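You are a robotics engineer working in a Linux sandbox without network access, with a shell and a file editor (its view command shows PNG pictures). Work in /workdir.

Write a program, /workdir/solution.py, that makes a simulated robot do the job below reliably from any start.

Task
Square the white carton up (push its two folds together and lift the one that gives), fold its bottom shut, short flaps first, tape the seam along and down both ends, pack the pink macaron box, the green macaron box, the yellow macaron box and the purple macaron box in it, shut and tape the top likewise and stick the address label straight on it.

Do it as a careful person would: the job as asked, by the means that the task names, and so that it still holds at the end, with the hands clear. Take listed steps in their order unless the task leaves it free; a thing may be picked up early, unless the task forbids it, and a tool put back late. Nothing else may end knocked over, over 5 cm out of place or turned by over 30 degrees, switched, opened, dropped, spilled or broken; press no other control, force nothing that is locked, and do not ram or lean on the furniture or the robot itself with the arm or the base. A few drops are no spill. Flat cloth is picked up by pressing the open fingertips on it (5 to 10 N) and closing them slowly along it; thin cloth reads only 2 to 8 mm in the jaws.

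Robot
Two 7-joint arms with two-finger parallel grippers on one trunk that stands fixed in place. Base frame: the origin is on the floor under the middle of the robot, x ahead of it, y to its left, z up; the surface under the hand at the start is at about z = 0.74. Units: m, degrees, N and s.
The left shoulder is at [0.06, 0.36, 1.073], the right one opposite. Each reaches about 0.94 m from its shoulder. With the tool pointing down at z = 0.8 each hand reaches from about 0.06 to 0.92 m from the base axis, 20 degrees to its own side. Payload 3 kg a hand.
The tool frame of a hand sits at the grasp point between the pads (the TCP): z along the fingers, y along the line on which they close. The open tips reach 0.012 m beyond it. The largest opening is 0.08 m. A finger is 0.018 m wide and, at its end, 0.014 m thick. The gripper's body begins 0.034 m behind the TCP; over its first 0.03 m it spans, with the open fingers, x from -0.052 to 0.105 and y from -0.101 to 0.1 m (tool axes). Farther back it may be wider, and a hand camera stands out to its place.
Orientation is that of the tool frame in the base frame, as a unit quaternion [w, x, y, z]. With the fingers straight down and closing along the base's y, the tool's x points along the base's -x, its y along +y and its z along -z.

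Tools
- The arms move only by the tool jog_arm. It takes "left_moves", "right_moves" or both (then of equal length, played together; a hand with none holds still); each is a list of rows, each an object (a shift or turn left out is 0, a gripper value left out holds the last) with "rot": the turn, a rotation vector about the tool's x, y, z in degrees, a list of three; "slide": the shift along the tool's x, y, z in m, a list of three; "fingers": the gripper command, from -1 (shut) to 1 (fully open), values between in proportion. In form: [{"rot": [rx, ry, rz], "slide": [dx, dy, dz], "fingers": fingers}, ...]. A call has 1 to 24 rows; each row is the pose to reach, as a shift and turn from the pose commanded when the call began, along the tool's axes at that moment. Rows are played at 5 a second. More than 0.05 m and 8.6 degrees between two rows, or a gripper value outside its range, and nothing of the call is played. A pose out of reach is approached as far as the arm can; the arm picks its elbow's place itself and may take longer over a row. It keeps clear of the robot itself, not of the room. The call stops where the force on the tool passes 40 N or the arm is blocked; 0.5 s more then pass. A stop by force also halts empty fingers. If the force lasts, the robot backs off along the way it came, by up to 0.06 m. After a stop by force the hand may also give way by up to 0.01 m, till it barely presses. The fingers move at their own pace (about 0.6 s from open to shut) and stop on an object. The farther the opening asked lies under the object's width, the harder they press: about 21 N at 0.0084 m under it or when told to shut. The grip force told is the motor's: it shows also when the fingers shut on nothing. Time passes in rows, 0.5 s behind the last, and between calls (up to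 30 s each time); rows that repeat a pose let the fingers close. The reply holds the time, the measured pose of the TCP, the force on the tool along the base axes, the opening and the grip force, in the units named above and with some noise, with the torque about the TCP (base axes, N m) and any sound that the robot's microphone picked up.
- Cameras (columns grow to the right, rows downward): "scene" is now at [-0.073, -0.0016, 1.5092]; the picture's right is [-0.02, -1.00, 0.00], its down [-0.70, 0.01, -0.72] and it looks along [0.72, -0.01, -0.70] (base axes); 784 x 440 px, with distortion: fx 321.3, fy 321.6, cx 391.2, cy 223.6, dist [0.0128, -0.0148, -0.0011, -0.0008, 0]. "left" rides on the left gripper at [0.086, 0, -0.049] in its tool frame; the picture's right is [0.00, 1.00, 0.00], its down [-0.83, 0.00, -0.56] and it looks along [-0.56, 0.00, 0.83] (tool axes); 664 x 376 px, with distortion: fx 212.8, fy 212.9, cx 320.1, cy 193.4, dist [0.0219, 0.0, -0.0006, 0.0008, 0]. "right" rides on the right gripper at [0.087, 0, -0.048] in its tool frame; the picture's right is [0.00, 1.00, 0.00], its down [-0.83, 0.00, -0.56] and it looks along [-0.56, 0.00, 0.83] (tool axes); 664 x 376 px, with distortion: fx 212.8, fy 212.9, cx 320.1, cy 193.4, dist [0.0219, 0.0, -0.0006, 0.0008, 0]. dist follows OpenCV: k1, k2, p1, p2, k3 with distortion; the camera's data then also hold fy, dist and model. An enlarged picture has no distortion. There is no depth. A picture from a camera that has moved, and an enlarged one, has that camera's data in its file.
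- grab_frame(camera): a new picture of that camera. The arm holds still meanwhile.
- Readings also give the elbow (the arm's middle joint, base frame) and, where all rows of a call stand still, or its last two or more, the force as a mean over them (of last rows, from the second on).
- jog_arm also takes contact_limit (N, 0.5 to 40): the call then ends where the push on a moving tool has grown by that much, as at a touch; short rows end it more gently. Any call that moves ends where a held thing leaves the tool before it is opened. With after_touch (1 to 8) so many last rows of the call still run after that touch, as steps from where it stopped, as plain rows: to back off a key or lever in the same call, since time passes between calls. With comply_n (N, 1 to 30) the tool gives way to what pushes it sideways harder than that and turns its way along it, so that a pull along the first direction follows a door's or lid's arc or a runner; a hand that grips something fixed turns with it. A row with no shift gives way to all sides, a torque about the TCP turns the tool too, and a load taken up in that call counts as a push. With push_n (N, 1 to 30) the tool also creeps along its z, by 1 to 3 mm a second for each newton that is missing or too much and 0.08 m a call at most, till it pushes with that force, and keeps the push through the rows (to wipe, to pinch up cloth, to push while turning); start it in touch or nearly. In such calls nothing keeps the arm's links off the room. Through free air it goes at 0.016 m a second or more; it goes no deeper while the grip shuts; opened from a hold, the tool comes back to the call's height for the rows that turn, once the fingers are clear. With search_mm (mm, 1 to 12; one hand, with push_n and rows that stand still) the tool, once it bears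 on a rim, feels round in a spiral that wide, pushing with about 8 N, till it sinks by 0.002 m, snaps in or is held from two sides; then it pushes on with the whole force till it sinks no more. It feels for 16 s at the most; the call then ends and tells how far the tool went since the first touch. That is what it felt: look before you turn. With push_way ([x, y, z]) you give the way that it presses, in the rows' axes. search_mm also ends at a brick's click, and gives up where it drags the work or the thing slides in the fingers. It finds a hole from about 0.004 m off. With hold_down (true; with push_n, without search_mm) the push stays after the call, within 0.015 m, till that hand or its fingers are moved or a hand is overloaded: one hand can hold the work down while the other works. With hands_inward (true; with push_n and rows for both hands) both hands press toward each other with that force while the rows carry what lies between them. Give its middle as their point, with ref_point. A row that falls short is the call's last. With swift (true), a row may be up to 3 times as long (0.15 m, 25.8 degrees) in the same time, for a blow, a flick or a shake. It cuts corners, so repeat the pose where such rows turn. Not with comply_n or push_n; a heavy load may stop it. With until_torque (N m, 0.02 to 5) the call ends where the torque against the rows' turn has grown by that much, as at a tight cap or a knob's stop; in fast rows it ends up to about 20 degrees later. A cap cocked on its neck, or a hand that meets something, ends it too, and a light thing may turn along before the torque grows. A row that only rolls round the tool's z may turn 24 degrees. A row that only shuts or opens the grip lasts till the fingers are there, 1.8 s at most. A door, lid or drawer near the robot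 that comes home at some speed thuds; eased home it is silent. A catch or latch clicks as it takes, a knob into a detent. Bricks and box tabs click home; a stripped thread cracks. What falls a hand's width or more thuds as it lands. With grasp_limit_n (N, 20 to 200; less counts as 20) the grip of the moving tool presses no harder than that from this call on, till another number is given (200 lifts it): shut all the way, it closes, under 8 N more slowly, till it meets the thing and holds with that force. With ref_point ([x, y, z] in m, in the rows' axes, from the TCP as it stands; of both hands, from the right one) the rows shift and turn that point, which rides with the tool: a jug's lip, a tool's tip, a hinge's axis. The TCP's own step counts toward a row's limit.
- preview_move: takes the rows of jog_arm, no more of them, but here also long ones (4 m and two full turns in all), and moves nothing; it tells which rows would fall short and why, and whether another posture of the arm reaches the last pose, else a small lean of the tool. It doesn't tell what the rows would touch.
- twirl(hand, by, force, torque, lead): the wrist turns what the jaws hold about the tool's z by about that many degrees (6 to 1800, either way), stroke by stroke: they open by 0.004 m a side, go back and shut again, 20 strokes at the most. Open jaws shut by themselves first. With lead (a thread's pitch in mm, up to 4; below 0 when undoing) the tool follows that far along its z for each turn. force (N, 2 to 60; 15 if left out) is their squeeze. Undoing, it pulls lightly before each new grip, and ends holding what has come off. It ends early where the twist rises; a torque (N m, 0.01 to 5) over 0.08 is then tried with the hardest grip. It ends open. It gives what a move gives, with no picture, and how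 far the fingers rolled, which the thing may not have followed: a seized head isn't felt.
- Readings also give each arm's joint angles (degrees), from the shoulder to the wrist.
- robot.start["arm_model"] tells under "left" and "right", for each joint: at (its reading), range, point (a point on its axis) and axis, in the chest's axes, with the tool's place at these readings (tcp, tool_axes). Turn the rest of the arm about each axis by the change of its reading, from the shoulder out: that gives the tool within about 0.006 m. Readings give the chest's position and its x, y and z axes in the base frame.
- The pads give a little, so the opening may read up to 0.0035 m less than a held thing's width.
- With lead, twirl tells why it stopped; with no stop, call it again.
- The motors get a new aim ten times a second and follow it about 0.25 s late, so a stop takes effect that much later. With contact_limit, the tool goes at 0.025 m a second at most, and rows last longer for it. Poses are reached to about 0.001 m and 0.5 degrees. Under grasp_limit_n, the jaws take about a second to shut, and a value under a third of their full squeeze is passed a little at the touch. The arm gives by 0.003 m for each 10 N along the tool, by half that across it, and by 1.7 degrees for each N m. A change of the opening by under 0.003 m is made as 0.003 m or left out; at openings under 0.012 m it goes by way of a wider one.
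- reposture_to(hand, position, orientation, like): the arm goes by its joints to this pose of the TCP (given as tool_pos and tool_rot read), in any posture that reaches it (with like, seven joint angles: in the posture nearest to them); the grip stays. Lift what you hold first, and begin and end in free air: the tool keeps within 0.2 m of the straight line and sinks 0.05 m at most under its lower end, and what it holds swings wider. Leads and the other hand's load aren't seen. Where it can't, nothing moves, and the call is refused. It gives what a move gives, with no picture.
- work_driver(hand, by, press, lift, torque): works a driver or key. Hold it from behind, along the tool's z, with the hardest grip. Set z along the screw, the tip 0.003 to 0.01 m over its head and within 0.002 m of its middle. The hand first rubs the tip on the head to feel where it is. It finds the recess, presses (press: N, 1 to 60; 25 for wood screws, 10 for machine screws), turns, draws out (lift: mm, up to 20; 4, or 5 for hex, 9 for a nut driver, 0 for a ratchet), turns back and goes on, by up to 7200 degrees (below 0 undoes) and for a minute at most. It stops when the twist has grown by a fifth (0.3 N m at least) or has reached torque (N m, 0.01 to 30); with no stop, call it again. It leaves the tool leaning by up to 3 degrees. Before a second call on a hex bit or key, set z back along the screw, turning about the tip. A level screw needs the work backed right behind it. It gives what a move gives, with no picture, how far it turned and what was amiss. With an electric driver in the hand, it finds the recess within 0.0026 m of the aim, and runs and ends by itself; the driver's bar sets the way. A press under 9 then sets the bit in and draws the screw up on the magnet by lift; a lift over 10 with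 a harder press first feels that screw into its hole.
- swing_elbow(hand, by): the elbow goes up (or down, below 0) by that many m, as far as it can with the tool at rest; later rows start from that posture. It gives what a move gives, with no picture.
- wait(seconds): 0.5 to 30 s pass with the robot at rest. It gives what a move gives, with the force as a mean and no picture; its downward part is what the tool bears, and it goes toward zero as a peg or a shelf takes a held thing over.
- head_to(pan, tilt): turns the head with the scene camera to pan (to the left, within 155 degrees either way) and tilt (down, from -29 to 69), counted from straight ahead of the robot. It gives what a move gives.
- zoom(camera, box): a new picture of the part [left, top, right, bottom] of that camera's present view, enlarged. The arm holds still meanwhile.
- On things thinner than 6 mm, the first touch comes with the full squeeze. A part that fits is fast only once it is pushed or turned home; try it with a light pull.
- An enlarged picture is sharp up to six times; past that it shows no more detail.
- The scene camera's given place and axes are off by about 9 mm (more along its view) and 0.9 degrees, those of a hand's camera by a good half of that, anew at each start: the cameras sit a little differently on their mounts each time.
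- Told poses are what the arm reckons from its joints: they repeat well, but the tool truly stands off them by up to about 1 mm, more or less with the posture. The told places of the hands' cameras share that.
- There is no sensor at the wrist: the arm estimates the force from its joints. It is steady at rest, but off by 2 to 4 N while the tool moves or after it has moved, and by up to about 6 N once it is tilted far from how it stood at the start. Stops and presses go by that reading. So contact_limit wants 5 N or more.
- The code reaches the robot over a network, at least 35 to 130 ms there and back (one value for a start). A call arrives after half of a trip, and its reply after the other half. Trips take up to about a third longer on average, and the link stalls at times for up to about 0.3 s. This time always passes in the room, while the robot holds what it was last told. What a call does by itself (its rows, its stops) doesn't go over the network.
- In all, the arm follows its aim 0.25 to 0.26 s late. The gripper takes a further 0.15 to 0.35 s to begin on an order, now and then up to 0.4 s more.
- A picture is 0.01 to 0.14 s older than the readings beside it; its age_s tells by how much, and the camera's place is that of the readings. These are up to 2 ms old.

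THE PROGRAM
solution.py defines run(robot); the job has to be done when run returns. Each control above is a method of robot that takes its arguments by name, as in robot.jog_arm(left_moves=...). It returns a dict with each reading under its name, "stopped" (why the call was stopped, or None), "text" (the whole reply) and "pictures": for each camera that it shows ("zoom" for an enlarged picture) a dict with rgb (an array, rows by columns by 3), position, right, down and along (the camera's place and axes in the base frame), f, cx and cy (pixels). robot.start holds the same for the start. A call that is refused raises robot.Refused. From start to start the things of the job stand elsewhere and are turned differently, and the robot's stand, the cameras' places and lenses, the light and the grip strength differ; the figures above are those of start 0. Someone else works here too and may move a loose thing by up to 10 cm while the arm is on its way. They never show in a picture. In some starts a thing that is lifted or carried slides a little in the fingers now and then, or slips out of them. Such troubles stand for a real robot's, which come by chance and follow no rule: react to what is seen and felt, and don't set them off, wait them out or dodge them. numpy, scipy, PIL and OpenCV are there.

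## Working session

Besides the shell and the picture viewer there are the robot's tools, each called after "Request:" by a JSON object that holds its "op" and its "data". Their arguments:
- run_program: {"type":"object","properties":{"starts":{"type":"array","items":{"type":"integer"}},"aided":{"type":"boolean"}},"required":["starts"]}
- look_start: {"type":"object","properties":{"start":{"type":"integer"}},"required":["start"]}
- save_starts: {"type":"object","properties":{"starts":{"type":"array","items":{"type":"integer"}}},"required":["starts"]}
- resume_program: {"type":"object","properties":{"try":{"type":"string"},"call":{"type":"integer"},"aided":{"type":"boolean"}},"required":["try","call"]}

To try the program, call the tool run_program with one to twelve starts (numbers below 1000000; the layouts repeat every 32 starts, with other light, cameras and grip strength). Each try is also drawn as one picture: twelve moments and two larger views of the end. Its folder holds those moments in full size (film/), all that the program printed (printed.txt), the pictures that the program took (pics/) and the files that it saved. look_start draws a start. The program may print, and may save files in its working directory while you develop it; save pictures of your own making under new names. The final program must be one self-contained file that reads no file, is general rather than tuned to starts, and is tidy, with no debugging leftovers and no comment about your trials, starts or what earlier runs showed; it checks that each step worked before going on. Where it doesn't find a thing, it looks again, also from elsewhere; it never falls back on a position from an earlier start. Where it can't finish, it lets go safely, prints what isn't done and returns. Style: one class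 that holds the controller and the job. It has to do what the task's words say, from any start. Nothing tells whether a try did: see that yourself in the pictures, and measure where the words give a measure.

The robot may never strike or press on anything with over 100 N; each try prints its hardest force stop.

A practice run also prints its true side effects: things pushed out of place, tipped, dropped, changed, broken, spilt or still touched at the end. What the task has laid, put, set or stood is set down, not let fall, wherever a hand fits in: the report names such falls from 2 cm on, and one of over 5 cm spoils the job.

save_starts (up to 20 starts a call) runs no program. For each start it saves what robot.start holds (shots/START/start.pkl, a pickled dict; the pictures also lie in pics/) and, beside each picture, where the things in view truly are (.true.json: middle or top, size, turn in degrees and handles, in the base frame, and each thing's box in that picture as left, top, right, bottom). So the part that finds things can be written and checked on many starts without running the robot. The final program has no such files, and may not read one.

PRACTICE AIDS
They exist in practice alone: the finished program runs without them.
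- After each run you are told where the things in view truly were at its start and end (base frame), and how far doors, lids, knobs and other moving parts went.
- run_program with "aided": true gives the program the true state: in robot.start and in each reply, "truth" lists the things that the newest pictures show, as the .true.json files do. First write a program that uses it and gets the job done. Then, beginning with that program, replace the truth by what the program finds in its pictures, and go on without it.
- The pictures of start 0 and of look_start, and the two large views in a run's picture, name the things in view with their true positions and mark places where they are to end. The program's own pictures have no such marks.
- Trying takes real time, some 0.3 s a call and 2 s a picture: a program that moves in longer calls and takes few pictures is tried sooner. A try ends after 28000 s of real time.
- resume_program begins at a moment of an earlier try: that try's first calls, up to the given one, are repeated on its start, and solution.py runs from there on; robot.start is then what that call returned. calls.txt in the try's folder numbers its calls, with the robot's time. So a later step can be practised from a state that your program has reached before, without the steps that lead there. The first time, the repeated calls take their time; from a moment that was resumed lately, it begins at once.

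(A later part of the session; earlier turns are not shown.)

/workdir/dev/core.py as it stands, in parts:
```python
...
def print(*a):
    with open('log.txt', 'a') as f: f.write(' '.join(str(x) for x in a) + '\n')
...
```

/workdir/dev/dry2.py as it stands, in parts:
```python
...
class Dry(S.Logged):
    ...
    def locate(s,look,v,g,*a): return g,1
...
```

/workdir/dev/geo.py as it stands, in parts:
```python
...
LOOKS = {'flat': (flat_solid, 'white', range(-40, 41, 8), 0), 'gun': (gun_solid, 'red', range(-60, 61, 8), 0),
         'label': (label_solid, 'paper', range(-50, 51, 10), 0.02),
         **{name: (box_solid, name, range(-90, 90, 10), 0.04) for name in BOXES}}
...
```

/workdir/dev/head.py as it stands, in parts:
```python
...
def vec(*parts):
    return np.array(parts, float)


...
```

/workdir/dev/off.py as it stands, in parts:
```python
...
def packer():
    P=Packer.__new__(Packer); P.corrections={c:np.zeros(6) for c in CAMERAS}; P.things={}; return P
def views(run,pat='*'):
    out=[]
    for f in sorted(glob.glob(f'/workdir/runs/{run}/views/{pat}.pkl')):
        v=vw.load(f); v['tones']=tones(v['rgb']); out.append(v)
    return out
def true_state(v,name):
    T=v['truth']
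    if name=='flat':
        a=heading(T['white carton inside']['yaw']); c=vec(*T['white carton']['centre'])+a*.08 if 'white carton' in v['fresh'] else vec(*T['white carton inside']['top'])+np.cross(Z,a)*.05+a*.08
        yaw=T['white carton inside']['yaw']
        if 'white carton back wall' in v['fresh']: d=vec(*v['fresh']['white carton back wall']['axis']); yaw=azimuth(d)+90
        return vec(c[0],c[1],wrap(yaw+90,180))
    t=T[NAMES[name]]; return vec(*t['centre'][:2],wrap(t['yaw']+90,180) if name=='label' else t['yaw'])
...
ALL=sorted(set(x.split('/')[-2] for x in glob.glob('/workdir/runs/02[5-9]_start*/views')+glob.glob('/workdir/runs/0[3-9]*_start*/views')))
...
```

```bash
cd /workdir/dev; sed -n 371,720p job.py
```

```text
        """Lays one strip up the far end, along the seam and down the near end, and cuts it there.

        On the walls the gun points as straight at them as there is room for: a side load on its nose pries the grip open.
        """
        end, near_tilt, self.lane = END_HINGE + CARD / 2, -86, 0.0
        self.hold_seam()
        self.find_carton(90, 90, [RIGHT])
        far_tilt = np.interp(self.free_depth(self.rim) - self.centre[0], [0.305, 0.342], [45, 60])
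        self.bring_gun()
        self.move_one(RIGHT, self.roller_at(end + 0.027, 0.01, far_tilt), self.roller_at(end + 0.023, -TAIL, far_tilt), speed=0.08, spin=30)
        self.tape_wall(1, -TAIL, -0.004, far_tilt)
        self.round_corner(1, (0, 90), (far_tilt, 5))
        place = self.tape_stretch((end - 0.006, ROLLER_RADIUS + 0.007, 3), (-0.04, 0, -4), (0, -1), 8)
        place = self.tape_top(place, (0.03, -5))
        self.hold_beside_seam()
        self.tape_top(place, (0.003 - end, -18))
        self.round_corner(-1, (90, 0), (-20, near_tilt))
        self.cut_tape(self.tape_wall(-1, -0.008, -TAIL, near_tilt)[0])
        self.move_one(RIGHT, self.roller_at(-end - 0.04, -TAIL, -40), self.roller_at(-end - 0.05, 0.04, -20), speed=0.1)
        self.move_one(RIGHT, self.roller_at(-0.05, 0.08, 0, -0.1))
        self.put_down(*self.held['home'], 0.25)
        self.move_one(LEFT, self.shifted(LEFT, Z * 0.06 + self.across * 0.06))
        self.park()
        self.require(self.find_carton(90, 90) and self.seam_is_taped(), 'the tape does not hold the seam')

    def cut_tape(self, wall):
        """Rocks the gun forward, with its roller on the near wall, till the blade has gone through the tape."""
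        for attempt in range(3):
            if attempt:
                wall = self.feel_for_carton((wall - 0.008, -TAIL, -52), (1, 0), 1.5 + attempt)[0] + 0.002
            for tilt in (-55, -47, -43, -40, -37, -34):
                self.roll_tape((wall - 0.002, -TAIL, tilt))
                if self.heard('snap'):
                    return
        self.require(False, 'the tape was not cut')

    # ------------------------------------------------------------------ packing

    def turn_upright(self):
        """Squeezes the long walls between both hands and rolls the carton over on to its taped bottom."""
        def squeezing(level, roll, lean, gap=-0.004):
            poses = []
            for hand in HANDS:
                outward, camera = self.across * SIDE[hand], turn(self.across, roll) @ -Z
                axes = tool_axes(-outward * cos(lean) - camera * sin(lean), camera)
                reach = SIDE_HINGE + CARD / 2 + gap + FINGER * abs(sin(lean))
                poses.append((self.centre + Z * level + outward * reach - axes[:, 2] * TIP, axes, 0.08))
            return poses

        start, carried, finish = RIM_BOTTOM_UP - 0.0865, TABLE + 0.21, TABLE + 0.0875
        self.move_both([squeezing(TABLE + 0.33, 0, -60, 0.1), squeezing(TABLE + 0.26, 0, -38, 0.03), squeezing(start, 0, -38, 0.015)])
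        self.move_both([squeezing(start, 0, -38)], speed=0.04)
        self.move_both([squeezing(carried, 0, -20)] + [squeezing(carried, roll, lean) for roll, lean in ((45, -5), (90, 0), (135, 5), (180, 20))]
                       + [squeezing(finish + 0.015, 180, 25)], speed=0.1)
        self.move_both([squeezing(finish - 0.001, 180, 25)], speed=0.03)
        self.rim = RIM_UPRIGHT
        self.move_both([squeezing(finish, 180, 25, 0.02), squeezing(TABLE + 0.26, 180, 25, 0.05), squeezing(TABLE + 0.3, 90, 0, 0.1)])
        self.park()
        self.require(self.find_carton(0, 0), 'the carton does not stand on its bottom')

    def spread_top(self):
        self.carry_from_within(self.packing_place())
        self.spread('long', -88, 3)
        self.move_both(self.circling(90, 60, 30, 10))
        self.reach_inside('short')
        self.spread('short', -100, 4)
        self.move_both(self.circling(10, 35, 60, 90))
        self.park()
        self.require(self.find_carton(-56, -46), 'the top flaps did not stay open')

    @staticmethod
    def box_grasp(depth):
        """Where the hand takes a box, in the box's own frame: near its top, leaning so that the camera rides high."""
        return vec(-0.008, 0, BOX[2] / 2 - depth), leaning(X, -14)

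    def shoulder(self, hand):
        return vec(*self.readings['chest position']) + vec(0.06, 0.36 * SIDE[hand], 0)

    def overreach(self, hand, pose):
        """By how much a pose lies beyond what the arm reaches in comfort."""
        return np.linalg.norm(pose[0] - pose[1][:, 2] * 0.21 - self.shoulder(hand)) - 0.79

    def overhang(self, pose):
        """By how much a hand would stand out over the end of the table, towards the wall."""
        return self.table_side - (pose[0] + HAND_CORNERS @ pose[1].T)[:, 1].min()

    def hovering(self, hand, pose, lift):
        """A pose above another, kept off the wall and drawn in towards the shoulder as far as the arm needs."""
        position, axes, opening = pose
        position = position + Z * lift + Y * max(0, self.overhang(pose))
        back = unit((self.shoulder(hand) - position) * [1, 1, 0])
        return position + back * max(0, self.overreach(hand, (position, axes)) + 0.01), axes, opening

    def box_grips(self, hand, centre, yaw, depth, rolls):
        """Poses that grip a box on the table, with their drawbacks. A roll adds reach, or lifts the hand over the feeder."""
        (point, tool), outward = self.box_grasp(depth), azimuth(centre - self.shoulder(hand)) * SIDE[hand]
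        by_feeder = rectangle_gap(self.feeder(), centre, yaw, (0.06, 0.1)) < 0.01
        for bearing in (wrap(yaw * SIDE[hand] - 90, 180) + 90 + flip for flip in (0, -180, 180)):
            for roll in rolls:
                box_axes = turn(Z, bearing * SIDE[hand]) @ turn(X, roll)
                pose = centre + Z * (TABLE + BOX[2] / 2) + box_axes @ point, box_axes @ tool, 0.066 if abs(roll) < 10 else 0.08
                too_low = by_feeder and roll * ((self.feeder().mean(axis=0) - centre) @ box_axes[:, 1]) <= 0
                excess = max(0, self.overreach(hand, pose), self.overhang(pose)) + (not -12 < bearing - outward < 215)
                yield 1000 * excess + 10 * too_low + 0.2 * abs(roll) + 0.01 * abs(bearing - 110), pose

    def box_grip(self, centre, yaw, depth=0.002, rolls=(0, -7, 7)):
        """The hand and pose that suit a box on the table best."""
        hand = LEFT if centre[1] > 0.04 else RIGHT
        return hand, min(self.box_grips(hand, centre, yaw, depth, rolls), key=lambda grip: grip[0])[1]

    def room_to_grip(self, centre, yaw, place):
        """The gap between a hand on a box and the spread flaps of a carton at the given place."""
        body = outline(centre, yaw, (0.09, 0.1))
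        return min(rectangle_gap(body, place, WORK_YAW, half) for half in ((0.115, 0.15), (0.19, 0.08)))

    def packing_place(self):
        """Where the open carton stands clear of everything and leaves the most room to pick the boxes up."""
        def merit(place):
            rooms = [min(0.03, self.room_to_grip(*self.things[name], place)) for name in self.unpacked]
            footing = rectangle_gap(self.clutter(), place, WORK_YAW, (END_HINGE, SIDE_HINGE))
            return sum(rooms) + 4 * min(footing, 0.025) - 0.05 * np.linalg.norm(place - middle)

        middle = self.work_place(RIM_UPRIGHT)
        return max((vec(middle[0], y, 0) for y in np.arange(middle[1], -0.101, -0.01)), key=merit)

    def take_box(self, name, depth=0.002, rolls=(0, -7, 7)):
        """Grips a box and lifts it off the table; tells whether that worked."""
        hand, pose = self.box_grip(*self.things[name], depth, rolls)
        sideways = (self.park_pose(hand)[1] + pose[1])[:, 0] + Y * SIDE[hand] * 0.3
        self.move_one(hand, self.hovering(hand, (pose[0], tool_axes(pose[1][:, 2], sideways), pose[2]), 0.27),
                      self.hovering(hand, pose, 0.2), self.hovering(hand, pose, 0.1))
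        if not self.has_moved(name, [hand]):
            pose = min(self.box_grips(hand, *self.things[name], depth, rolls), key=lambda grip: np.linalg.norm(grip[1][1] - pose[1]))[1]
            self.move_one(hand, (pose[0] + Z * 0.03, *pose[1:]))
            self.move_one(hand, pose, contact_limit=10, may_stop=True)
            if self.aim[hand][0][2] < pose[0][2] + 0.006 and self.take_hold(hand, self.box_grasp(depth), name, np.zeros(3), BOX, 25):
                self.move_one(hand, self.shifted(hand, Z * 0.03), speed=0.1, may_stop=True)
                if self.still_holds():
                    return True
            self.set_fingers(hand, pose[2])
        self.park(hand)
        return False

    def carry_box(self, name, deliver, *grip):
        """Takes a box and delivers it; tells whether it was gripped and stayed in the fingers."""
        if not self.take_box(name, *grip):
            return False
        hand = self.held['hand']
        try:
            deliver(hand)
        except RuntimeError:
            if self.still_holds():
                raise
            return False
        finally:
            if not self.held:
                self.park(hand)
        return True

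    def is_handy(self, centre, yaw, place):
        hand, pose = self.box_grip(centre, yaw)
        return max(self.overreach(hand, pose), self.overhang(pose)) < 0.003 and self.room_to_grip(centre, yaw, place) > 0

    def draw_box(self, name, hand, shift):
        """Slides a box under the fingertips, away from the wall or into reach."""
        forward = unit(shift)

        def fingertips(lift, drawn=0):
            axes, top = leaning(forward, 20), self.things[name][0] + Z * (TABLE + BOX[2] + FINGER * sin(20))
            return self.hovering(hand, (top + shift * drawn - forward * 0.008 - axes[:, 2] * TIP, axes, 0.012), lift)

        bearings = np.linspace(90, azimuth(forward) * SIDE[hand] % 360, 4)[1:3]
        turning = [(self.park_pose(hand)[0], leaning(heading(bearing * SIDE[hand]), 0)) for bearing in bearings]
        self.move_one(hand, *turning, fingertips(0.2), fingertips(0.06))
        self.move_one(hand, fingertips(0.012), speed=0.1)
        self.move_one(hand, fingertips(-0.002), speed=0.03)
        self.move_one(hand, fingertips(-0.002, 1), speed=0.04)
        self.move_one(hand, fingertips(0.05, 1), fingertips(0.2, 1), *turning[::-1])
        self.park(hand)

    def bring_box_near(self, name, place):
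        """Moves a box that lies too far off, or in the way of the flaps, to a free spot."""
        centre, yaw = self.things[name]
        side = SIDE[self.box_grip(centre, yaw)[0]]
        clutter = self.clutter(but=name)
        spots = [vec(x, y * side, 0) for x in np.arange(self.table_edge + 0.09, 0.8, 0.02) for y in np.arange(0.24, 0.5, 0.02)]
        spots = [spot for spot in spots if self.is_handy(spot - Y * 0.01, yaw, place) and self.room_to_grip(spot, yaw, place) > 0.02]
        self.require(spots, f'there is no free spot for the {name} box')
        spot = max(spots, key=lambda spot: min(0.045, rectangle_gap(clutter, spot, yaw, BOX[:2] / 2)) - 0.02 * np.linalg.norm(spot - centre))

        def deliver(hand):
            self.move_one(hand, self.hovering(hand, self.shifted(hand, 0), 0.07), speed=0.12)
            self.put_down(spot + Z * (TABLE + BOX[2] / 2), self.held['home'][1], 0.1)

        if self.carry_box(name, deliver, *REACHING_GRIP):
            self.things[name] = spot, yaw

    def make_handy(self, name, place):
        """Sees to it that a box lies where a hand can take it to a carton at the given place."""
        for _ in range(6):
            centre, yaw = self.things[name]
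            if self.is_handy(centre, yaw, place):
                return
            hand, pose = self.box_grip(centre, yaw, rolls=[0])
            if self.overhang(pose) > 0.003:
                self.draw_box(name, hand, Y * (self.overhang(pose) + 0.02))
            elif self.overreach(*self.box_grip(centre, yaw, *REACHING_GRIP)) > 0.003:
                self.draw_box(name, hand, unit((self.shoulder(hand) - centre) * [1, 1, 0]) * (self.overreach(hand, pose) + 0.02))
            else:
                self.bring_box_near(name, place)
            self.find_thing(name)
        self.require(False, f'the {name} box lies where it cannot be gripped')

    def lower_into_carton(self, hand, slot, roll):
        """Sets the held box across the carton. The hand rolls so that its body dips inside and clears the end wall."""
        def inside(lift):
            outward = self.along * np.sign(slot)
            rolled = turn(np.cross(outward, Z), roll)
            low_edge = self.on_carton(slot, 0, TABLE + 2 * CARD + 0.004 + lift) - outward * (BOX[1] / 2 + 0.006 * (lift > 0.02))
            return self.holding(low_edge + rolled @ (outward * BOX[1] + Z * BOX[2]) / 2, rolled @ turn(Z, self.yaw + 90 * SIDE[hand]))

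        self.move_one(hand, self.hovering(hand, self.shifted(hand, 0), inside(0.21)[0][2] - self.aim[hand][0][2]))
        for _ in range(3):
            self.move_one(hand, inside(0.21))
            self.allow_for_slip()
            self.move_one(hand, inside(0.15), speed=0.12)
            self.move_one(hand, inside(0.03), inside(0.016), inside(0), contact_limit=8, may_stop=True)
            self.require(self.still_holds(), 'a box slipped out of the fingers')
            if self.aim[hand][0][2] < inside(0.015)[0][2]:
                break
        self.require(self.aim[hand][0][2] < inside(0.055)[0][2], 'a box does not go into the carton')
        self.release(BOX[1] + 0.009, 0.025)

    def pack_box(self, name, slot, roll):
        for _ in range(6):
            self.make_handy(name, self.centre)
            self.carry_box(name, lambda hand: self.lower_into_carton(hand, slot, roll))
            self.require(self.find_carton(-56, -46), 'the carton is no longer open')
            if self.box_is_inside(name):
                return self.unpacked.remove(name)
            self.find_thing(name)
        self.require(False, f'the {name} box is not in the carton')

    def pack(self):
        self.spread_top()
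        for name, (slot, roll) in zip(BOXES, ((0.088, 25), (-0.088, 25), (0.04, 19), (-0.04, 16))):
            self.pack_box(name, slot, roll)

    # ------------------------------------------------------------------ label

    @staticmethod
    def pinching(hinge, forward, slope, opening=None):
        """The left hand's pose with a corner of the pads on the label's near third, which slopes up from its hinge."""
        to_hinge, left = forward * cos(slope) - Z * sin(slope), np.cross(Z, forward)
        axes = tool_axes(to_hinge * cos(50) - left * sin(50), -left * cos(50) - to_hinge * sin(50))
        return hinge - to_hinge * 0.037, axes, opening

    def take_label(self):
        """Pinches the end of the label that stands out over the feeder and peels it off."""
        for _ in range(4):
            centre, yaw = self.things['label']
            forward = heading(yaw)
            hinge = centre - forward * LABEL_LENGTH / 6 + Z * (LABEL_LEVEL - 0.001)
            self.move_one(LEFT, (hinge - forward * 0.1 + Z * 0.25, leaning(-forward, 0), 0.05),
                          self.pinching(hinge - forward * 0.06 + Z * 0.15, forward, 45))
            if self.has_moved('label', [LEFT], ['scene', RIGHT]):
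                continue
            self.move_one(LEFT, self.pinching(hinge - forward * 0.04, forward, 32), speed=0.12)
            self.move_one(LEFT, self.pinching(hinge, forward, 32), speed=0.05)
            self.set_fingers(LEFT, 0, hold=0.6, grasp_limit_n=200)
            self.move_one(LEFT, self.pinching(hinge - forward * 0.07 + Z * 0.1, forward, 40), speed=0.04)
            self.move_one(LEFT, self.shifted(LEFT, Z * 0.06))
            if not self.sight('label', ['scene', RIGHT], 0.6):
                return
            self.set_fingers(LEFT, 0.05)
        self.require(False, 'the label did not come off the feeder')

    def pressing(self, along, across, lift):
        """The right hand's pose with its shut fingertips on the carton's top."""
        axes = leaning(-self.across, 35)
        return self.on_carton(along, across, self.rim + CARD / 2 + FINGER * sin(35) + lift) - axes[:, 2] * TIP, axes, 0.0

    def stick_label(self):
        """Lays the label far end first on the left half of the top, and presses it down from there."""
        third, top, lane = LABEL_LENGTH / 3, self.rim + CARD / 2, LABEL_WIDTH / 2 - 0.003
        self.take_label()
        shown = self.on_carton(0, 0.12, top + 0.13)
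        self.move_one(LEFT, self.pinching(shown - self.along * 0.015 + Z * 0.005, self.along, 15))
        twist = self.find_stripe(self.views_of(shown, (0.1, 0.1), ['scene', RIGHT], shown[2] + 0.03), shown)
        self.require(twist is not None, 'the label is not in the fingers')
        far_end, forward = self.on_carton(LABEL_LENGTH / 2, lane, top), heading(self.yaw - twist)

        def laying(rise, slope, lift=0.0):
            return self.pinching(far_end + 2 * third * (Z * sin(rise) - self.along * cos(rise)) + Z * lift, forward, slope)

        self.move_one(LEFT, laying(50, 40, 0.03))
        self.move_one(LEFT, laying(50, 40, -0.001), speed=0.04)
        self.move_one(LEFT, laying(35, 45), laying(20, 55), laying(10, 62), laying(3, 66), speed=0.04, spin=15)
        self.move_one(RIGHT, self.pressing(third, -0.08, 0.1), self.pressing(third, lane - 0.015, 0.015))
        self.move_one(RIGHT, self.pressing(third, lane - 0.015, -0.003), speed=0.03)
        self.set_fingers(LEFT, 0.02, hold=0.4)
        self.move_one(LEFT, self.shifted(LEFT, Z * 0.015 - self.along * 0.045), speed=0.025)
        self.move_one(LEFT, self.shifted(LEFT, Z * 0.1 + self.across * 0.1))
        self.park(LEFT)
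        for along in (0, -third):
            self.move_one(RIGHT, self.shifted(RIGHT, Z * 0.025), self.pressing(along, lane, 0.022), speed=0.1)
            self.move_one(RIGHT, self.pressing(along, lane, -0.003), speed=0.04, hold=0.4)
        self.move_one(RIGHT, self.shifted(RIGHT, Z * 0.03), speed=0.05)
        self.park()
        self.require(self.find_carton(90, 90), 'the parcel is not to be seen')
        twist = self.find_stripe(self.carton_views, self.on_carton(0, lane, top))
        self.require(twist is not None and abs(twist) < 8, 'the label does not lie straight on the carton')

    # ------------------------------------------------------------------ the whole job

    def let_go(self):
        """Leaves off safely: what is held goes back to its place and the hands go clear."""
        try:
            if self.still_holds():
                hand = self.held['hand']
                self.move_one(hand, self.hovering(hand, self.shifted(hand, 0), 0.15), speed=0.05, may_stop=True)
                self.put_down(*self.held['home'], 0.25)
            self.park()
        except (RuntimeError, self.robot.Refused) as trouble:
            print('The hands could not go clear:', trouble)

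    def steps(self):
        return [('square the carton up', self.square_up), ('fold its bottom shut', self.fold_bottom),
                ('tape the bottom', self.tape_seam), ('turn the carton upright', self.turn_upright),
                ('pack the boxes', self.pack), ('fold the top shut', self.fold_top),
                ('tape the top', self.tape_seam), ('stick the label on', self.stick_label)]

    def run(self):
        steps = self.steps()
        for index, (_, step) in enumerate(steps):
            try:
                step()
            except (RuntimeError, self.robot.Refused) as trouble:
                self.let_go()
                print(f'Stopped because {trouble}. Not done:', '; '.join(name for name, _ in steps[index:]))
                return
        print('The carton is packed, taped and labelled.')


def run(robot):
    Packer(robot).run()
```

```bash
cd /workdir/dev; cat dbg.py; cat mk.py; cat off.py; cat vw.py; cat tl.sh
```

```text
# ======================================================================= development only
import inspect, os, pickle, time, traceback
np.set_printoptions(precision=4, suppress=True, linewidth=200)
T0 = time.time()
EDGES = [.476, .424, .38, .48, .476, .472, .428, .428, .424, .38, .432, .432, .38, .48, .384, .432]
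BACKS = [.976, .896, .804, .944, .892, .98, .9, .916, .92, .844, .82, .896, .852, .944, .84, .876]
NAMES = dict({b: b + ' macaron box' for b in BOXES}, gun='red tape gun', label='address label')
def log(*a):
    with open('log.txt', 'a') as f: f.write(' '.join(str(x) for x in a) + '\n')
def start_no(): return int(re.search(r'_start(\d+)', os.getcwd()).group(1))
def block(c, half, z0, z1):
    return np.array([c + vec(i * half[0], j * half[1], z) for i in (-1, 1) for j in (-1, 1) for z in (z0, z1)])
SIDES = [-.59, -.54, -.59, -.59, -.54, -.59, -.59, -.64, -.69, -.69, -.54, -.69, -.59, -.57, -.64, -.585]
class Logged(Packer):
    def __init__(s, robot):
        s.n = 0; s.truth = {}; s.fresh = {}; s.np = 0; s.stage = ''
        s.note(robot.start)
        if RESUME:
            robot.start.setdefault('pictures', {})
            s.set_up_cameras = lambda: None
        super().__init__(robot)
        if RESUME:
            s.__dict__.update(pickle.loads(RESUME[start_no()]))
            log('resumed at', s.stage, s.n)
    def note(s, rep):
        if rep.get('truth'): s.fresh = {t['name']: t for t in rep['truth']}; s.truth.update(s.fresh)
    def where(s):
        st = [f'{f.function}:{f.lineno}' for f in inspect.stack(0)[2:9] if f.function not in ('move', 'move_one', 'move_both', 'call', 'set_fingers', 'run', 'go', 'picture', '<listcomp>', 'views_of')]
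        return '<'.join(st[:2])
    def call(s, control, **k):
        s.n += 1
        rep = super().call(control, **k); s.note(rep)
        if control not in ('zoom', 'grab_frame'):
            open('full.txt', 'a').write('#%d %s\n%s\n' % (s.n, s.where(), rep['text']))
            hands = [h for h in HANDS if h + '_moves' in k or k.get('hand') == h] or HANDS
            out = ['#%d t%.0f %s %s' % (s.n, s.readings['time'], s.where(), '' if control == 'jog_arm' else control)]
            for h in HANDS:
                F = s.force(h)
                if h in hands: out.append('%s%s F%s o%.0f' % (h[0].upper(), np.round(s.measured(h)[0] * 1000).astype(int), np.round(F).astype(int), s.opening(h) * 1000))
                elif np.linalg.norm(F) > 6: out.append('%s F%s' % (h[0], np.round(F).astype(int)))
            if s.held and s.held['colour'] == 'red': out.append('T%s' % np.round(s.readings['right_torque'], 1)); out.append(s.gun_truth())
            out += re.findall(r'heard:.*', rep['text'])
            if rep['stopped']: out.append('STOP ' + rep['stopped'][:110]); open('stops.txt', 'a').write('#%d %s\n' % (s.n, rep['text']))
            for b in BOXES:
                t = s.fresh.get(NAMES[b])
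                for h in HANDS:
                    if t and .03 < s.opening(h) < .06 and np.linalg.norm(t['centre'] - s.measured(h)[0]) < .06: out.append('%s%s t%.0f' % (b, np.round(s.measured(h)[1].T @ (t['centre'] - s.measured(h)[0]) * 1000).astype(int), t['tilt']))
            log(re.sub(r'\[ +', '[', re.sub(' +', ' ', ' '.join(out))), '|', s.ct())
        return rep
    def gun_truth(s):
        t = s.fresh.get('red tape gun')
        if not t: return ''
        p, M = s.measured(RIGHT)
        return 'g%.0f gun%s t%s' % (s.readings['right_gripper_force'], np.round((M.T @ (vec(*t['centre']) - p) - s.held['pose'][0]) * 1000).astype(int), t.get('tilt'))
    def ct(s):
        out = []
        for n, t in s.fresh.items():
            if n == 'white carton inside': out.append('in%s y%.0f' % (np.round(vec(*t.get('top', t.get('centre'))) * 1000).astype(int), t['yaw']))
            elif n.startswith('white carton ') and abs(t['now']) > 2.5: out.append(''.join(w[0] for w in n.split()[2:]) + '%.0f' % t['now'])
        return ' '.join(sorted(out))
    def picture(s, camera, points=None):
        v = super().picture(camera, points); s.np += 1
        os.makedirs('views', exist_ok=True)
        d = dict(v, tones=None, corrections=dict(s.corrections), held=s.held, rgb=cv2.imencode('.png', v['rgb'])[1], truth=dict(s.truth), fresh=dict(s.fresh), where=s.where(), stage=s.stage, n=s.n, tag=getattr(s, 'tag', ''),
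                 hands={h: (*s.measured(h), s.opening(h)) for h in HANDS}, guess=(s.centre, s.yaw, s.rim), mounts=s.mounts, things=dict(s.things))
        pickle.dump(d, open('views/%03d_%s.pkl' % (s.n, camera), 'wb'))
        return v
    KEEP = 'n truth things table_edge table_back table_side centre yaw rim held corrections mounts stage unpacked'.split()
    def save(s, name):
        s.stage = name
        pickle.dump({k: getattr(s, k) for k in s.KEEP if hasattr(s, k)}, open('state_%s.pkl' % name, 'wb'))
        log('=== stage', name, 'after call', s.n, 't=%.0f wall=%.0f' % (s.readings['time'], time.time() - T0))
    def steps(s):
        def wrapped(i, f):
            def go():
                s.save(str(i))
                try: f()
                except Exception: log(traceback.format_exc()[-700:]); raise
                if i == LAST: s.save(str(i + 1))
            return go
        first = int(s.stage) if s.stage else 0
        return [(n, wrapped(i, f)) for i, (n, f) in enumerate(super().steps())][first:LAST + 1]
    def true_thing(s, name):
        T = s.truth
        if name == 'flat':
            i = T['white carton inside']; a = heading(i['yaw'])
            if 'white carton' in s.fresh: c = vec(*T['white carton']['centre']) + a * .08
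            else: c = vec(*i['top']) + np.cross(Z, a) * .05 + a * .08
            return c * [1, 1, 0], wrap(i['yaw'] + 90, 180)
        t = T[NAMES[name]]
        return vec(*t['centre']) * [1, 1, 0], wrap(t['yaw'] + 90, 180) if name == 'label' else t['yaw']
    def true_carton(s):
        T = s.fresh; i = T['white carton inside']; a = heading(i['yaw']); p = vec(*i['top']) * [1, 1, 0]
        th = [T[k]['now'] if 'back' not in k else 180 - T[k]['now'] for k in ('white carton left wall', 'white carton right wall', 'white carton back wall') if k in T]
        th = th[0] if th else 90
        m = np.cross(Z, a) * (1 if s.rim == RIM_BOTTOM_UP else -1)
        if 'white carton' in T: m = np.cross(Z, a) * np.sign(np.cross(Z, a) @ (p - T['white carton']['centre']))
        return p + .08 * (a * cos(th) + m * (sin(th) - 1)), wrap(i['yaw'] - 20, 180) + 20, th
    def err(s, name):
        try:
            if name != 'flat' and NAMES[name] not in s.fresh: return 'no truth'
            c, y = s.true_thing(name); e = s.things[name]
            return 'err %s %.0f' % (np.round((e[0] - c)[:2] * 1000).astype(int), wrap(e[1] - y, 180))
        except KeyError: return 'no truth'
    def locate(s, *a, **k):
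        r = super().locate(*a, **k); s.shares = getattr(s, 'shares', [])[-3:] + [r]; return r
    def sight(s, name, cameras, least):
        s.tag = 'sight ' + name; old = s.things[name]; ok = super().sight(name, cameras, least)
        log('  sight', name, cameras, ok, '%.2f' % s.shares[-1][1], 'moved', np.round((s.things[name][0] - old[0])[:2] * 1000).astype(int), s.err(name)); return ok
    def scan_table(s, names):
        s.tag = 'scan'; N = list(names); super().scan_table(names); s.fresh = dict(s.truth)
        log('  scan', ' | '.join('%s %s %.0f %s' % (n, np.round(s.things[n][0][:2], 3), s.things[n][1], s.err(n)) for n in N), 'edge', s.table_edge, s.table_back, s.table_side)
    def calibrate(s):
        s.tag = 'calib'; ok = super().calibrate()
        log('  calib', ok, (np.array(list(s.corrections.values())) * ([1000] * 3 + [1] * 3)).round(1).tolist()); return ok
    def find_carton(s, short, long, cameras=CAMERAS):
        s.tag = 'carton %d %d' % (short, long); old = s.centre, s.yaw; ok = super().find_carton(short, long, cameras)
        st, sh = max(s.shares[-2:], key=lambda f: f[1])
        try: c, yaw, th = s.true_carton(); e = 'err %s %.1f' % (np.round((st[:2] - c[:2]) * 1000).astype(int), wrap(st[2] - yaw, 180))
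        except KeyError: e = ''
        log('  carton', ok, '%.2f' % sh, np.round(st[3:]).astype(int), 'moved', np.round((s.centre - old[0])[:2] * 1000).astype(int), round(s.yaw - old[1]), e)
        return ok
    def seen_in_fingers(s):
        s.tag = 'held ' + s.held['colour']; st, sh = super().seen_in_fingers()
        log('  held', np.round(st[[2, 4]] * [1000, 1], 1), '%.2f' % sh); return st, sh
    def colour_share(s, views, colour, points):
        r = super().colour_share(views, colour, points); log('  share', colour, '%.3f' % r); return r
    def views_of(s, centre, reach, *a):
        if reach == (0.1, 0.1): s.tag = 'label in hand'
        return super().views_of(centre, reach, *a)
    def find_stripe(s, views, place):
        r = super().find_stripe(views, place); st, sh = s.shares[-1]; t = s.fresh.get('address label')
        log('  stripe', r, '%.2f' % sh, np.round((st[:2] - place[:2]) * 1000), t and (t['centre'], wrap(t['yaw'] + 90 - s.yaw, 180), t['tilt'])); return r
def run(robot):
    CLASS(robot).run()
#!/usr/bin/env python3
"""mk.py final | mk.py CLASS [last=N] [from=TRY:STAGE] [see=file] [extra=file]"""
import sys,glob,re,py_compile
a=dict(x.split('=') for x in sys.argv[2:]); D='/workdir/dev/'
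src=''.join(open(D+f).read() for f in ('head.py','geo.py','ctl.py','see.py','find.py','job.py'))
if sys.argv[1]!='final':
    res={}
    if 'from' in a:
        t,st=a['from'].split(':')
        for f in sorted(glob.glob(f'/workdir/runs/{t}_start*/state_{st}.pkl')):
            import pickle; res[int(re.search(r'_start(\d+)',f).group(1))]=open(f,'rb').read(); print(f,'call',pickle.load(open(f,'rb'))['n'])
    src+=open(D+'dbg.py').read()+(open(D+a['extra']).read() if 'extra' in a else '')+f'\nRESUME={res!r}\nLAST={a.get("last",7)}\nCLASS={sys.argv[1]}\n'
open('/workdir/solution.py','w').write(src); py_compile.compile('/workdir/solution.py',doraise=True)
"""offline perception harness"""
import sys,glob,time,pickle,os,vw
exec(''.join(open('/workdir/dev/'+f).read() for f in ('head.py','geo.py','ctl.py','see.py','find.py','job.py')))
np.set_printoptions(precision=2,suppress=True,linewidth=200)
NAMES = dict({b: b + ' macaron box' for b in BOXES}, gun='red tape gun', label='address label')
def packer():
    P=Packer.__new__(Packer); P.corrections={c:np.zeros(6) for c in CAMERAS}; P.things={}; return P
def views(run,pat='*'):
    out=[]
    for f in sorted(glob.glob(f'/workdir/runs/{run}/views/{pat}.pkl')):
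        v=vw.load(f); v['tones']=tones(v['rgb']); out.append(v)
    return out
def true_state(v,name):
    T=v['truth']
    if name=='flat':
        a=heading(T['white carton inside']['yaw']); c=vec(*T['white carton']['centre'])+a*.08 if 'white carton' in v['fresh'] else vec(*T['white carton inside']['top'])+np.cross(Z,a)*.05+a*.08
        yaw=T['white carton inside']['yaw']
        if 'white carton back wall' in v['fresh']: d=vec(*v['fresh']['white carton back wall']['axis']); yaw=azimuth(d)+90
        return vec(c[0],c[1],wrap(yaw+90,180))
    t=T[NAMES[name]]; return vec(*t['centre'][:2],wrap(t['yaw']+90,180) if name=='label' else t['yaw'])
def overlay(P,v,solid,colour,reach=.003,k=2):
    im=cv2.resize(v['rgb'],None,fx=k,fy=k,interpolation=cv2.INTER_CUBIC); m=P.match_edges(solid,colour,v,reach)
    if m:
        px=P.project(v,on_blocks(solid,m['owners'],m['spots'])); r=P.misfits(solid,m)
        for p,w,e in zip(px,m['weights'],r): cv2.circle(im,tuple(int(x) for x in (p+.5)*k),2,(0,255,0) if w>.5 and abs(e)<.001 else (255,0,255) if w>.5 else (0,0,255),-1)
    return im
RUNS=('025_start0','025_start2','025_start7','025_start10','025_start12','025_start13','026_start1','026_start4')
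def cal(r):
    P=packer(); P.corrections=pickle.load(open('/tmp/cal_%s.pkl'%r.split('_')[1],'rb')); return P
ALL=sorted(set(x.split('/')[-2] for x in glob.glob('/workdir/runs/02[5-9]_start*/views')+glob.glob('/workdir/runs/0[3-9]*_start*/views')))
def tagged(r,*tags): return [v for v in (vw.load(f) for f in sorted(glob.glob(f'/workdir/runs/{r}/views/*.pkl'))) if any(v['tag'].startswith(t) for t in tags) and v.update(tones=tones(v['rgb'])) is None]
def true_carton(v):
    T = v['fresh']; i = T['white carton inside']; a = heading(i['yaw']); p = vec(*i['top']) * [1, 1, 0]
    th = [T[k]['now'] if 'back' not in k else 180 - T[k]['now'] for k in ('white carton left wall', 'white carton right wall', 'white carton back wall') if k in T]
    th = th[0] if th else 90
    m = np.cross(Z, a) * (1 if v['guess'][2] == RIM_BOTTOM_UP else -1)
    if 'white carton' in T: m = np.cross(Z, a) * np.sign(np.cross(Z, a) @ (p - T['white carton']['centre']))
    return vec(*(p + .08 * (a * cos(th) + m * (sin(th) - 1)))[:2], wrap(i['yaw'] - 20, 180) + 20, th)
def groups(V):
    G=[]
    for v in V:
        if G and v['n']==G[-1][-1]['n']+1: G[-1].append(v)
        else: G.append([v])
    return G
#!/usr/bin/env python3
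"""vw.py cols width glob... -> pics/m.png montage of views"""
import sys,glob,pickle,cv2,numpy as np,os
def load(f):
    d=pickle.load(open(f,'rb')); d['rgb']=cv2.imdecode(d['rgb'],1); d['file']=f; return d
def montage(ims,cols,w,labels=None,out='/workdir/pics/m.png'):
    h=int(w*.62); M=np.zeros((h*((len(ims)+cols-1)//cols),w*cols,3),np.uint8)
    for k,im in enumerate(ims):
        s=min(w/im.shape[1],h/im.shape[0]); im=cv2.resize(im,None,fx=s,fy=s,interpolation=cv2.INTER_AREA)[:h,:w].copy()
        if labels: cv2.putText(im,labels[k],(3,12),0,.4,(255,255,0),1)
        M[k//cols*h:k//cols*h+im.shape[0],k%cols*w:k%cols*w+im.shape[1]]=im
    cv2.imwrite(out,M[...,::-1])
if __name__=='__main__':
    fs=[f for g in sys.argv[3:] for f in sorted(glob.glob('/workdir/runs/'+g.replace(':','/views/')+'*.pkl'))]
    V=[load(f) for f in fs]
    montage([v['rgb'] for v in V],int(sys.argv[1]),int(sys.argv[2]),[v['file'].split('/')[-3][4:]+' '+os.path.basename(v['file'])[:-4]+' '+v['tag'] for v in V])
    print([(os.path.basename(v['file'])[:-4],v['rgb'].shape[:2]) for v in V][:12])
#!/bin/bash
# tl.sh run stage from to : compact taping log
awk "/=== stage $2/{f=1} /=== stage $(($2+1))|Traceback/{f=0} f" /workdir/runs/$1/log.txt | sed -E 's/ \| .*in\[/ in[/; s/\] y[0-9-]+.*/]/; s/ \| .*//; s/roll_tape:[0-9]+<//; s/<tape_seam:[0-9]*//; s/<<module>:[0-9]+//; s/ o22//; s/ t[0-9]+ / /; s/:[0-9]+//g; s/heard://; s/ g[0-9]+ / /; s/ l F/ l/' | cut -c1-150 | sed -n "$3,$4p"
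```

```bash
cd /workdir/runs; ls | tail -12; cat 036_start8/log.txt | cut -c1-220 | head -60; ls 036_start8/views
```

```text
033_start2
033_start7
034_start0
035_start0
036_start0
036_start11
036_start14
036_start34
036_start39
036_start42
036_start45
036_start8
=== stage 0 after call 0 t=0 wall=0
#1 t3 park:351<survey:579 L[540 280 1130] F[0 -1 0] o80 R[539 -281 1130] F[0 1 -2] o80 | bw178 in[659  -3 823] y-86
#2 t4 survey:580<square_up:813 head_to L[540 280 1130] F[0 -1 0] o80 R[540 -280 1130] F[0 0 -1] o80 | bw178 in[659  -3 823] y-86
  sight flat ['scene'] False 0.49 moved [0 0] err [-65  79] -4
#7 t8 scan_table:504<scan_table:1511 L[550 380 1119] F[-1 0 0] o80 R[550 -381 1120] F[-2 2 -1] o80 | in[659  -3 823] y-86
#10 t11 park:351<scan_table:507 L[540 280 1130] F[-1 1 0] o80 R[539 -280 1130] F[-3 0 -1] o80 | bw178 in[659  -3 823] y-86
#13 t17 scan_table:504<scan_table:1511 L[680 299 1120] F[0 0 0] o80 R[680 -300 1120] F[-1 0 0] o80 | bw178 in[659  -3 823] y-86
#16 t20 park:351<scan_table:507 L[542 280 1130] F[-1 0 0] o80 R[541 -280 1130] F[-2 1 -1] o80 | bw178 in[659  -3 823] y-86
#19 t25 scan_table:504<scan_table:1511 L[620 399 1120] F[0 0 0] o80 R[620 -399 1120] F[0 -2 0] o80 | in[659  -3 823] y-86
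#22 t28 park:351<scan_table:507 L[540 279 1130] F[-1 0 0] o80 R[541 -280 1130] F[-2 1 2] o80 | bw178 in[659  -3 823] y-86
 in survey
    self.find_thing('flat')
    ~~~~~~~~~~~~~~~^^^^^^^^
  File "solution.py", line 530, in find_thing
    self.scan_table([name])
    ~~~~~~~~~~~~~~~^^^^^^^^
  File "solution.py", line 1511, in scan_table
    s.tag = 'scan'; N = list(names); super().scan_table(names); s.fresh = dict(s.truth)
                                     ~~~~~~~~~~~~~~~~~~^^^^^^^
  File "solution.py", line 517, in scan_table
    self.require(False, 'these things are not to be seen: ' + ', '.join(names))
    ~~~~~~~~~~~~^^^^^^^^^^^^^^^^^^^^^^^^^^^^^^^^^^^^^^^^^^^^^^^^^^^^^^^^^^^^^^^
  File "solution.py", line 276, in require
    raise RuntimeError(trouble)
RuntimeError: these things are not to be seen: flat

#23 t32 park:351<let_go:1375 L[541 280 1130] F[0 -1 -1] o80 R[541 -280 1130] F[-2 1 2] o80 | bw178 in[659  -3 823] y-86
004_scene.pkl
005_scene.pkl
006_scene.pkl
008_left.pkl
009_right.pkl
011_scene.pkl
012_scene.pkl
014_left.pkl
015_right.pkl
017_scene.pkl
018_scene.pkl
020_left.pkl
021_right.pkl
```

```bash
cd /workdir/dev; ./vw.py 3 520 036_start8:004 036_start8:005 036_start8:006 036_start8:008 036_start8:009 036_start8:014
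```

```text
[('004_scene', (443, 784)), ('005_scene', (443, 784)), ('006_scene', (443, 784)), ('008_left', (377, 664)), ('009_right', (377, 664)), ('014_left', (377, 664))]
```

View /workdir/pics/m.png

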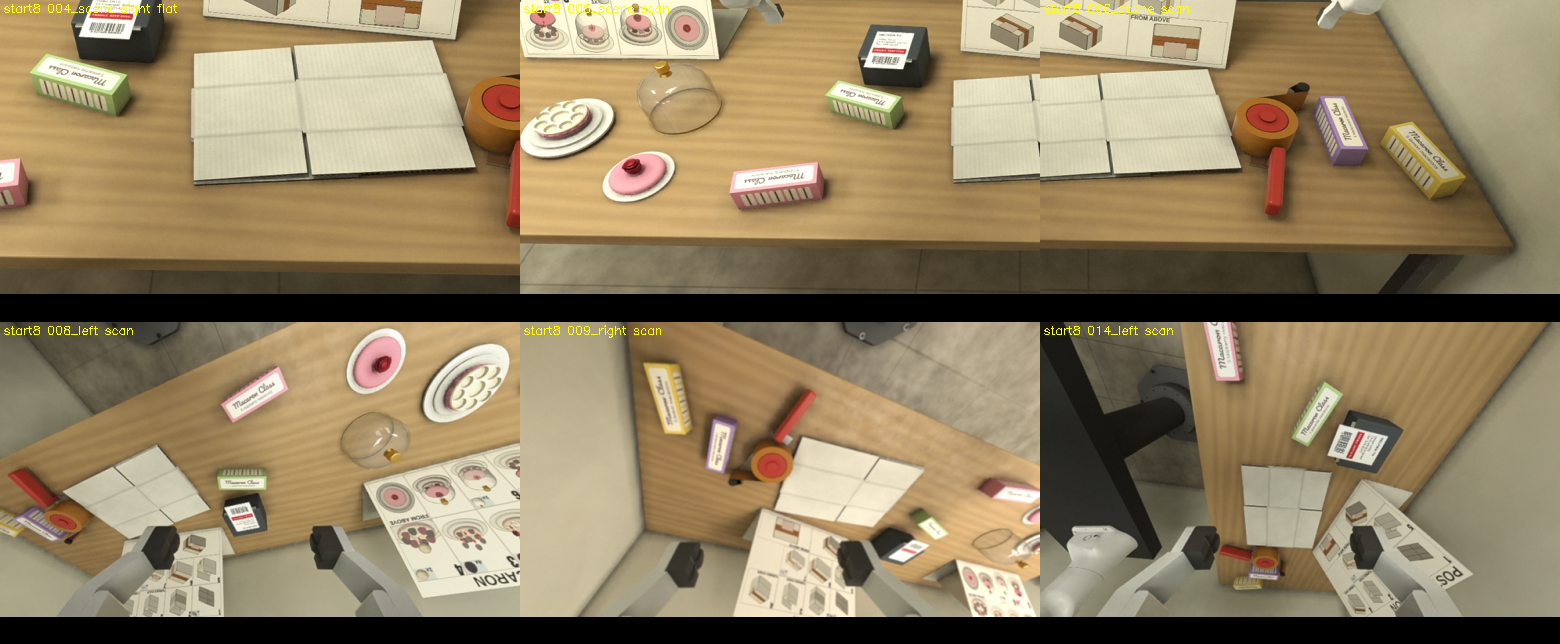

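```bash
cd /workdir/dev; cat > t28.py <<'E'
from off import *
for r in ALL:
    V=[v for v in views(r,'00[0-9]_scene') if v['tag']=='sight flat'][:1]
    if not V: continue
    P=packer(); st,sh=P.locate(LOOKS['flat'],V,vec(.65,0,0),(.12,.12))
    try: t=true_state(V[0],'flat')
    except Exception as e: t=st*0
    print(r,'%.2f'%sh,np.round((st-t)*[1000,1000,1],1),t)
E
python3 t28.py; cd ../runs; for s in 45 ; do grep -v "^#" 036_start$s/log.txt | cut -c1-330 | head -20; done
```

```text
029_start0 0.99 [-5.8  9.1 -0.3] [ 0.64  0.04 19.  ]
029_start10 0.77 [16.1 20.1 -0.5] [0.65 0.1  0.  ]
029_start13 0.62 [-13.5  12.7   0.5] [0.69 0.05 0.  ]
029_start15 0.62 [-5.4  1.8 -0.1] [ 0.58  0.07 -4.  ]
029_start2 0.98 [-6.   5.9 -0.1] [ 0.61  0.06 13.  ]
029_start5 0.80 [-17.9  16.8   0.8] [  0.69   0.05 -19.  ]
033_start0 0.99 [-5.8  9.2 -0.3] [ 0.64  0.04 19.  ]
033_start10 0.77 [16.  20.1 -0.5] [0.65 0.1  0.  ]
033_start13 0.62 [-13.3  12.7   0.5] [0.69 0.05 0.  ]
033_start15 0.61 [-5.1  1.8 -0. ] [ 0.58  0.07 -4.  ]
033_start2 0.90 [-5.8  6.  -0.1] [ 0.61  0.06 13.  ]
033_start7 0.88 [-3.2  3.7 -0.3] [ 0.63 -0.03 19.89]
036_start0 0.99 [-6.   9.1 -0.3] [ 0.64  0.04 19.  ]
036_start11 0.61 [-12.5   7.8   0.7] [ 0.65 -0.05  0.  ]
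036_start14 0.60 [-5.  -3.4  0.1] [ 0.64 -0.02 -0.57]
036_start34 0.96 [ -7.6 -11.9  -0.5] [ 0.61  0.06 13.  ]
036_start39 0.61 [17.7 -8.6  0.3] [ 0.63 -0.03 19.89]
036_start42 0.71 [-21.2  20.9   0.1] [0.65 0.1  0.  ]
036_start45 0.88 [ 17.4 -11.1  -0.2] [0.69 0.05 0.  ]
036_start8 0.49 [ 19.1 -19.2  -1.3] [ 0.71 -0.08  4.57]
=== stage 0 after call 0 t=0 wall=0
  sight flat ['scene'] True 0.88 moved [62 39] err [ 17 -11] -0
  sight flat ['scene'] True 0.99 moved [0 0] err [0 0] -0
  calib True [[-6.8, 3.1, -12.4, -0.5, -0.2, -0.0], [-2.9, -1.3, 15.5, 0.2, 0.1, -0.3], [5.9, 2.2, -8.8, -0.2, -0.6, 0.3]]
 self.survey()
    ~~~~~~~~~~~^^
  File "solution.py", line 587, in survey
    self.scan_table(['gun', 'label', *BOXES])
    ~~~~~~~~~~~~~~~^^^^^^^^^^^^^^^^^^^^^^^^^^
  File "solution.py", line 1511, in scan_table
    s.tag = 'scan'; N = list(names); super().scan_table(names); s.fresh = dict(s.truth)
                                     ~~~~~~~~~~~~~~~~~~^^^^^^^
  File "solution.py", line 517, in scan_table
    self.require(False, 'these things are not to be seen: ' + ', '.join(names))
    ~~~~~~~~~~~~^^^^^^^^^^^^^^^^^^^^^^^^^^^^^^^^^^^^^^^^^^^^^^^^^^^^^^^^^^^^^^^
  File "solution.py", line 276, in require
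    raise RuntimeError(trouble)
RuntimeError: these things are not to be seen: yellow
```

```bash
cd /workdir/runs; grep -v "^#" 036_start14/log.txt | cut -c1-330 | head -40; grep "^#" 036_start14/log.txt | tail -14 | cut -c1-200; tail -22 036_start14/full.txt | cut -c1-250
```

```text
=== stage 0 after call 0 t=0 wall=0
  sight flat ['scene'] False 0.60 moved [0 0] err [ 5 25] 1
  scan flat [ 0.645 -0.029] -0 err [ 1 -4] 1 edge None None None
  sight flat ['scene'] True 0.99 moved [0 0] err [1 0] 0
  calib True [[3.7, -6.0, -23.3, -0.2, -0.2, 0.3], [2.1, 1.0, -0.0, -0.1, 0.0, 0.8], [9.3, -4.8, 1.5, 0.0, -0.4, -0.2]]
  scan gun [ 0.611 -0.301] 2 err [-3  0] -0 | label [0.705 0.302] 0 err [0 2] 0 | pink [0.455 0.333] 66 err [1 2] -0 | green [0.577 0.42 ] 68 err [0 0] 0 | yellow [ 0.484 -0.485] -44 err [0 1] 0 | purple [ 0.747 -0.431] 8 err [1 0] -0 edge 0.3980000000000001 0.8480000000000001 -0.6379999999999998
  sight flat ('scene', 'left', 'right') True 0.86 moved [0 0] err [1 0] 0
  sight flat ['scene'] True 0.99 moved [4 0] err [1 1] -0
  sight flat ('scene', 'left', 'right') True 0.73 moved [0 0] err [1 1] -0
  carton True 0.56 [ 0 -2  0  0 -2] moved [19 -5] 9 err [0 2] -0.4
=== stage 1 after call 65 t=104 wall=236
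 line 862, in reach_inside
    self.move_both([self.at_flaps(kind, 11, False, 14), self.at_flaps(kind, -20, False, 12)], speed=0.1)
    ~~~~~~~~~~~~~~^^^^^^^^^^^^^^^^^^^^^^^^^^^^^^^^^^^^^^^^^^^^^^^^^^^^^^^^^^^^^^^^^^^^^^^^^^^^^^^^^^^^^^
  File "solution.py", line 329, in move_both
    return self.move([pair[0] for pair in pairs], [pair[1] for pair in pairs], **options)
           ~~~~~~~~~^^^^^^^^^^^^^^^^^^^^^^^^^^^^^^^^^^^^^^^^^^^^^^^^^^^^^^^^^^^^^^^^^^^^^
  File "solution.py", line 321, in move
    self.require(may_stop, trouble)
    ~~~~~~~~~~~~^^^^^^^^^^^^^^^^^^^
  File "solution.py", line 276, in require
    raise RuntimeError(trouble)
RuntimeError: the left hand fell short of its goal

#54 t81 open_and_stand:791<square_up:819 L[442 173 962] F[1 1 -1] o25 R[442 -133 962] F[1 -2 2] o25 | bw89 in[414  19 958] y-91 lw91 rw91
#55 t87 open_and_stand:793<square_up:819 L[511 174 960] F[-3 3 2] o25 R[512 -133 960] F[2 -2 1] o25 | bw90 in[508  19 986] y-123 lw90 rw90
#56 t92 open_and_stand:795<square_up:819 L[508 130 960] F[-2 2 1] o25 R[511 -90 960] F[2 -4 2] o25 | bw54 in[489 -26 982] y-131 lw126 rw126
#57 t94 open_and_stand:795<square_up:819 L[508 130 960] F[-2 2 1] o25 R[511 -90 960] F[2 -4 2] o25 | bw54 in[489 -26 982] y-131 lw126 rw126
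#58 t96 open_and_stand:797<square_up:819 L[510 155 900] F[-3 2 4] o25 R[511 -115 900] F[2 -2 3] o25 | bw81 in[522   1 926] y-118 lw99 rw99
#59 t98 open_and_stand:799<square_up:819 L[510 207 900] F[-3 0 3] o25 R[511 -166 899] F[1 -4 2] o25 | bw90 in[527  13 926] y-115 lw90 rw90
#60 t101 open_and_stand:800<square_up:819 L[509 224 1144] F[-2 0 1] o25 R[511 -185 1144] F[0 1 0] o25 | bw90 in[527  13 926] y-115 lw90 rw90
#61 t103 park:351<square_up:820 L[540 279 1129] F[0 0 -1] o80 R[541 -280 1130] F[1 -1 0] o80 | bw90 in[527  13 926] y-115 lw90 rw90
#62 t104 park:357<square_up:820 reposture_to R[540 -280 1130] F[0 -1 0] o80 | bw90 in[527  13 926] y-115 lw90 rw90
#66 t110 carry_from_within:880<fold_bottom:927 L[382 83 1066] F[2 -1 0] o70 R[671 -54 1067] F[0 -2 3] o70 | bw90 in[527  13 926] y-115 lw90 rw90
#67 t111 reach_inside:861<carry_from_within:882 L[480 37 1063] F[0 -1 -1] o70 R[575 -8 1064] F[2 0 2] o70 | bw90 in[527  13 926] y-115 lw90 rw90
#68 t113 reach_inside:862<carry_from_within:882 L[479 37 1056] F[0 -1 1] o70 R[574 -7 1044] F[0 2 2] o70 | bw90 in[527  13 926] y-115 lw90 rw90
#69 t115 park:351<let_go:1375 L[541 280 1130] F[0 0 0] o80 R[540 -280 1129] F[2 1 1] o80 | bw90 in[527  13 926] y-115 lw90 rw90
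#70 t117 park:357<let_go:1375 reposture_to R[540 -280 1130] F[2 0 1] o80 | bw90 in[527  13 926] y-115 lw90 rw90
head pan, tilt: [0.0, 47.1]
#70 park:357<let_go:1375
time: 116.8
left_tool_pos: [0.5408, 0.2799, 1.1297]
left_tool_rot: [0.061, 0.706, 0.703, -0.062]
left_contact_force: [0.2, -0.7, -0.2]
left_torque: [-0.04, 0.04, -0.03]
left_opening: 0.0801
left_gripper_force: 0.1
left_joint angles: [17.1, -13.5, -10.3, 125.1, 8.2, 67.2, -86.2]
left_elbow: [0.069, 0.372, 1.3988]
right_tool_pos: [0.54, -0.2801, 1.1298]
right_tool_rot: [-0.062, 0.705, -0.704, -0.061]
right_contact_force: [1.9, 0.0, 1.3]
right_torque: [0.02, 0.22, -0.03]
right_opening: 0.0801
right_gripper_force: 0.1
right_joint angles: [14.8, -13.6, -8.1, 125.4, 8.7, 67.0, -86.5]
right_elbow: [0.0681, -0.37, 1.399]
chest position: [-0.0002, -0.0001, 1.0728]
chest axes: [[1.0, 0.0, 0.0], [0.0, 1.0, 0.0], [0.0, 0.0, 1.0]]
head pan, tilt: [0.0, 47.1]
```

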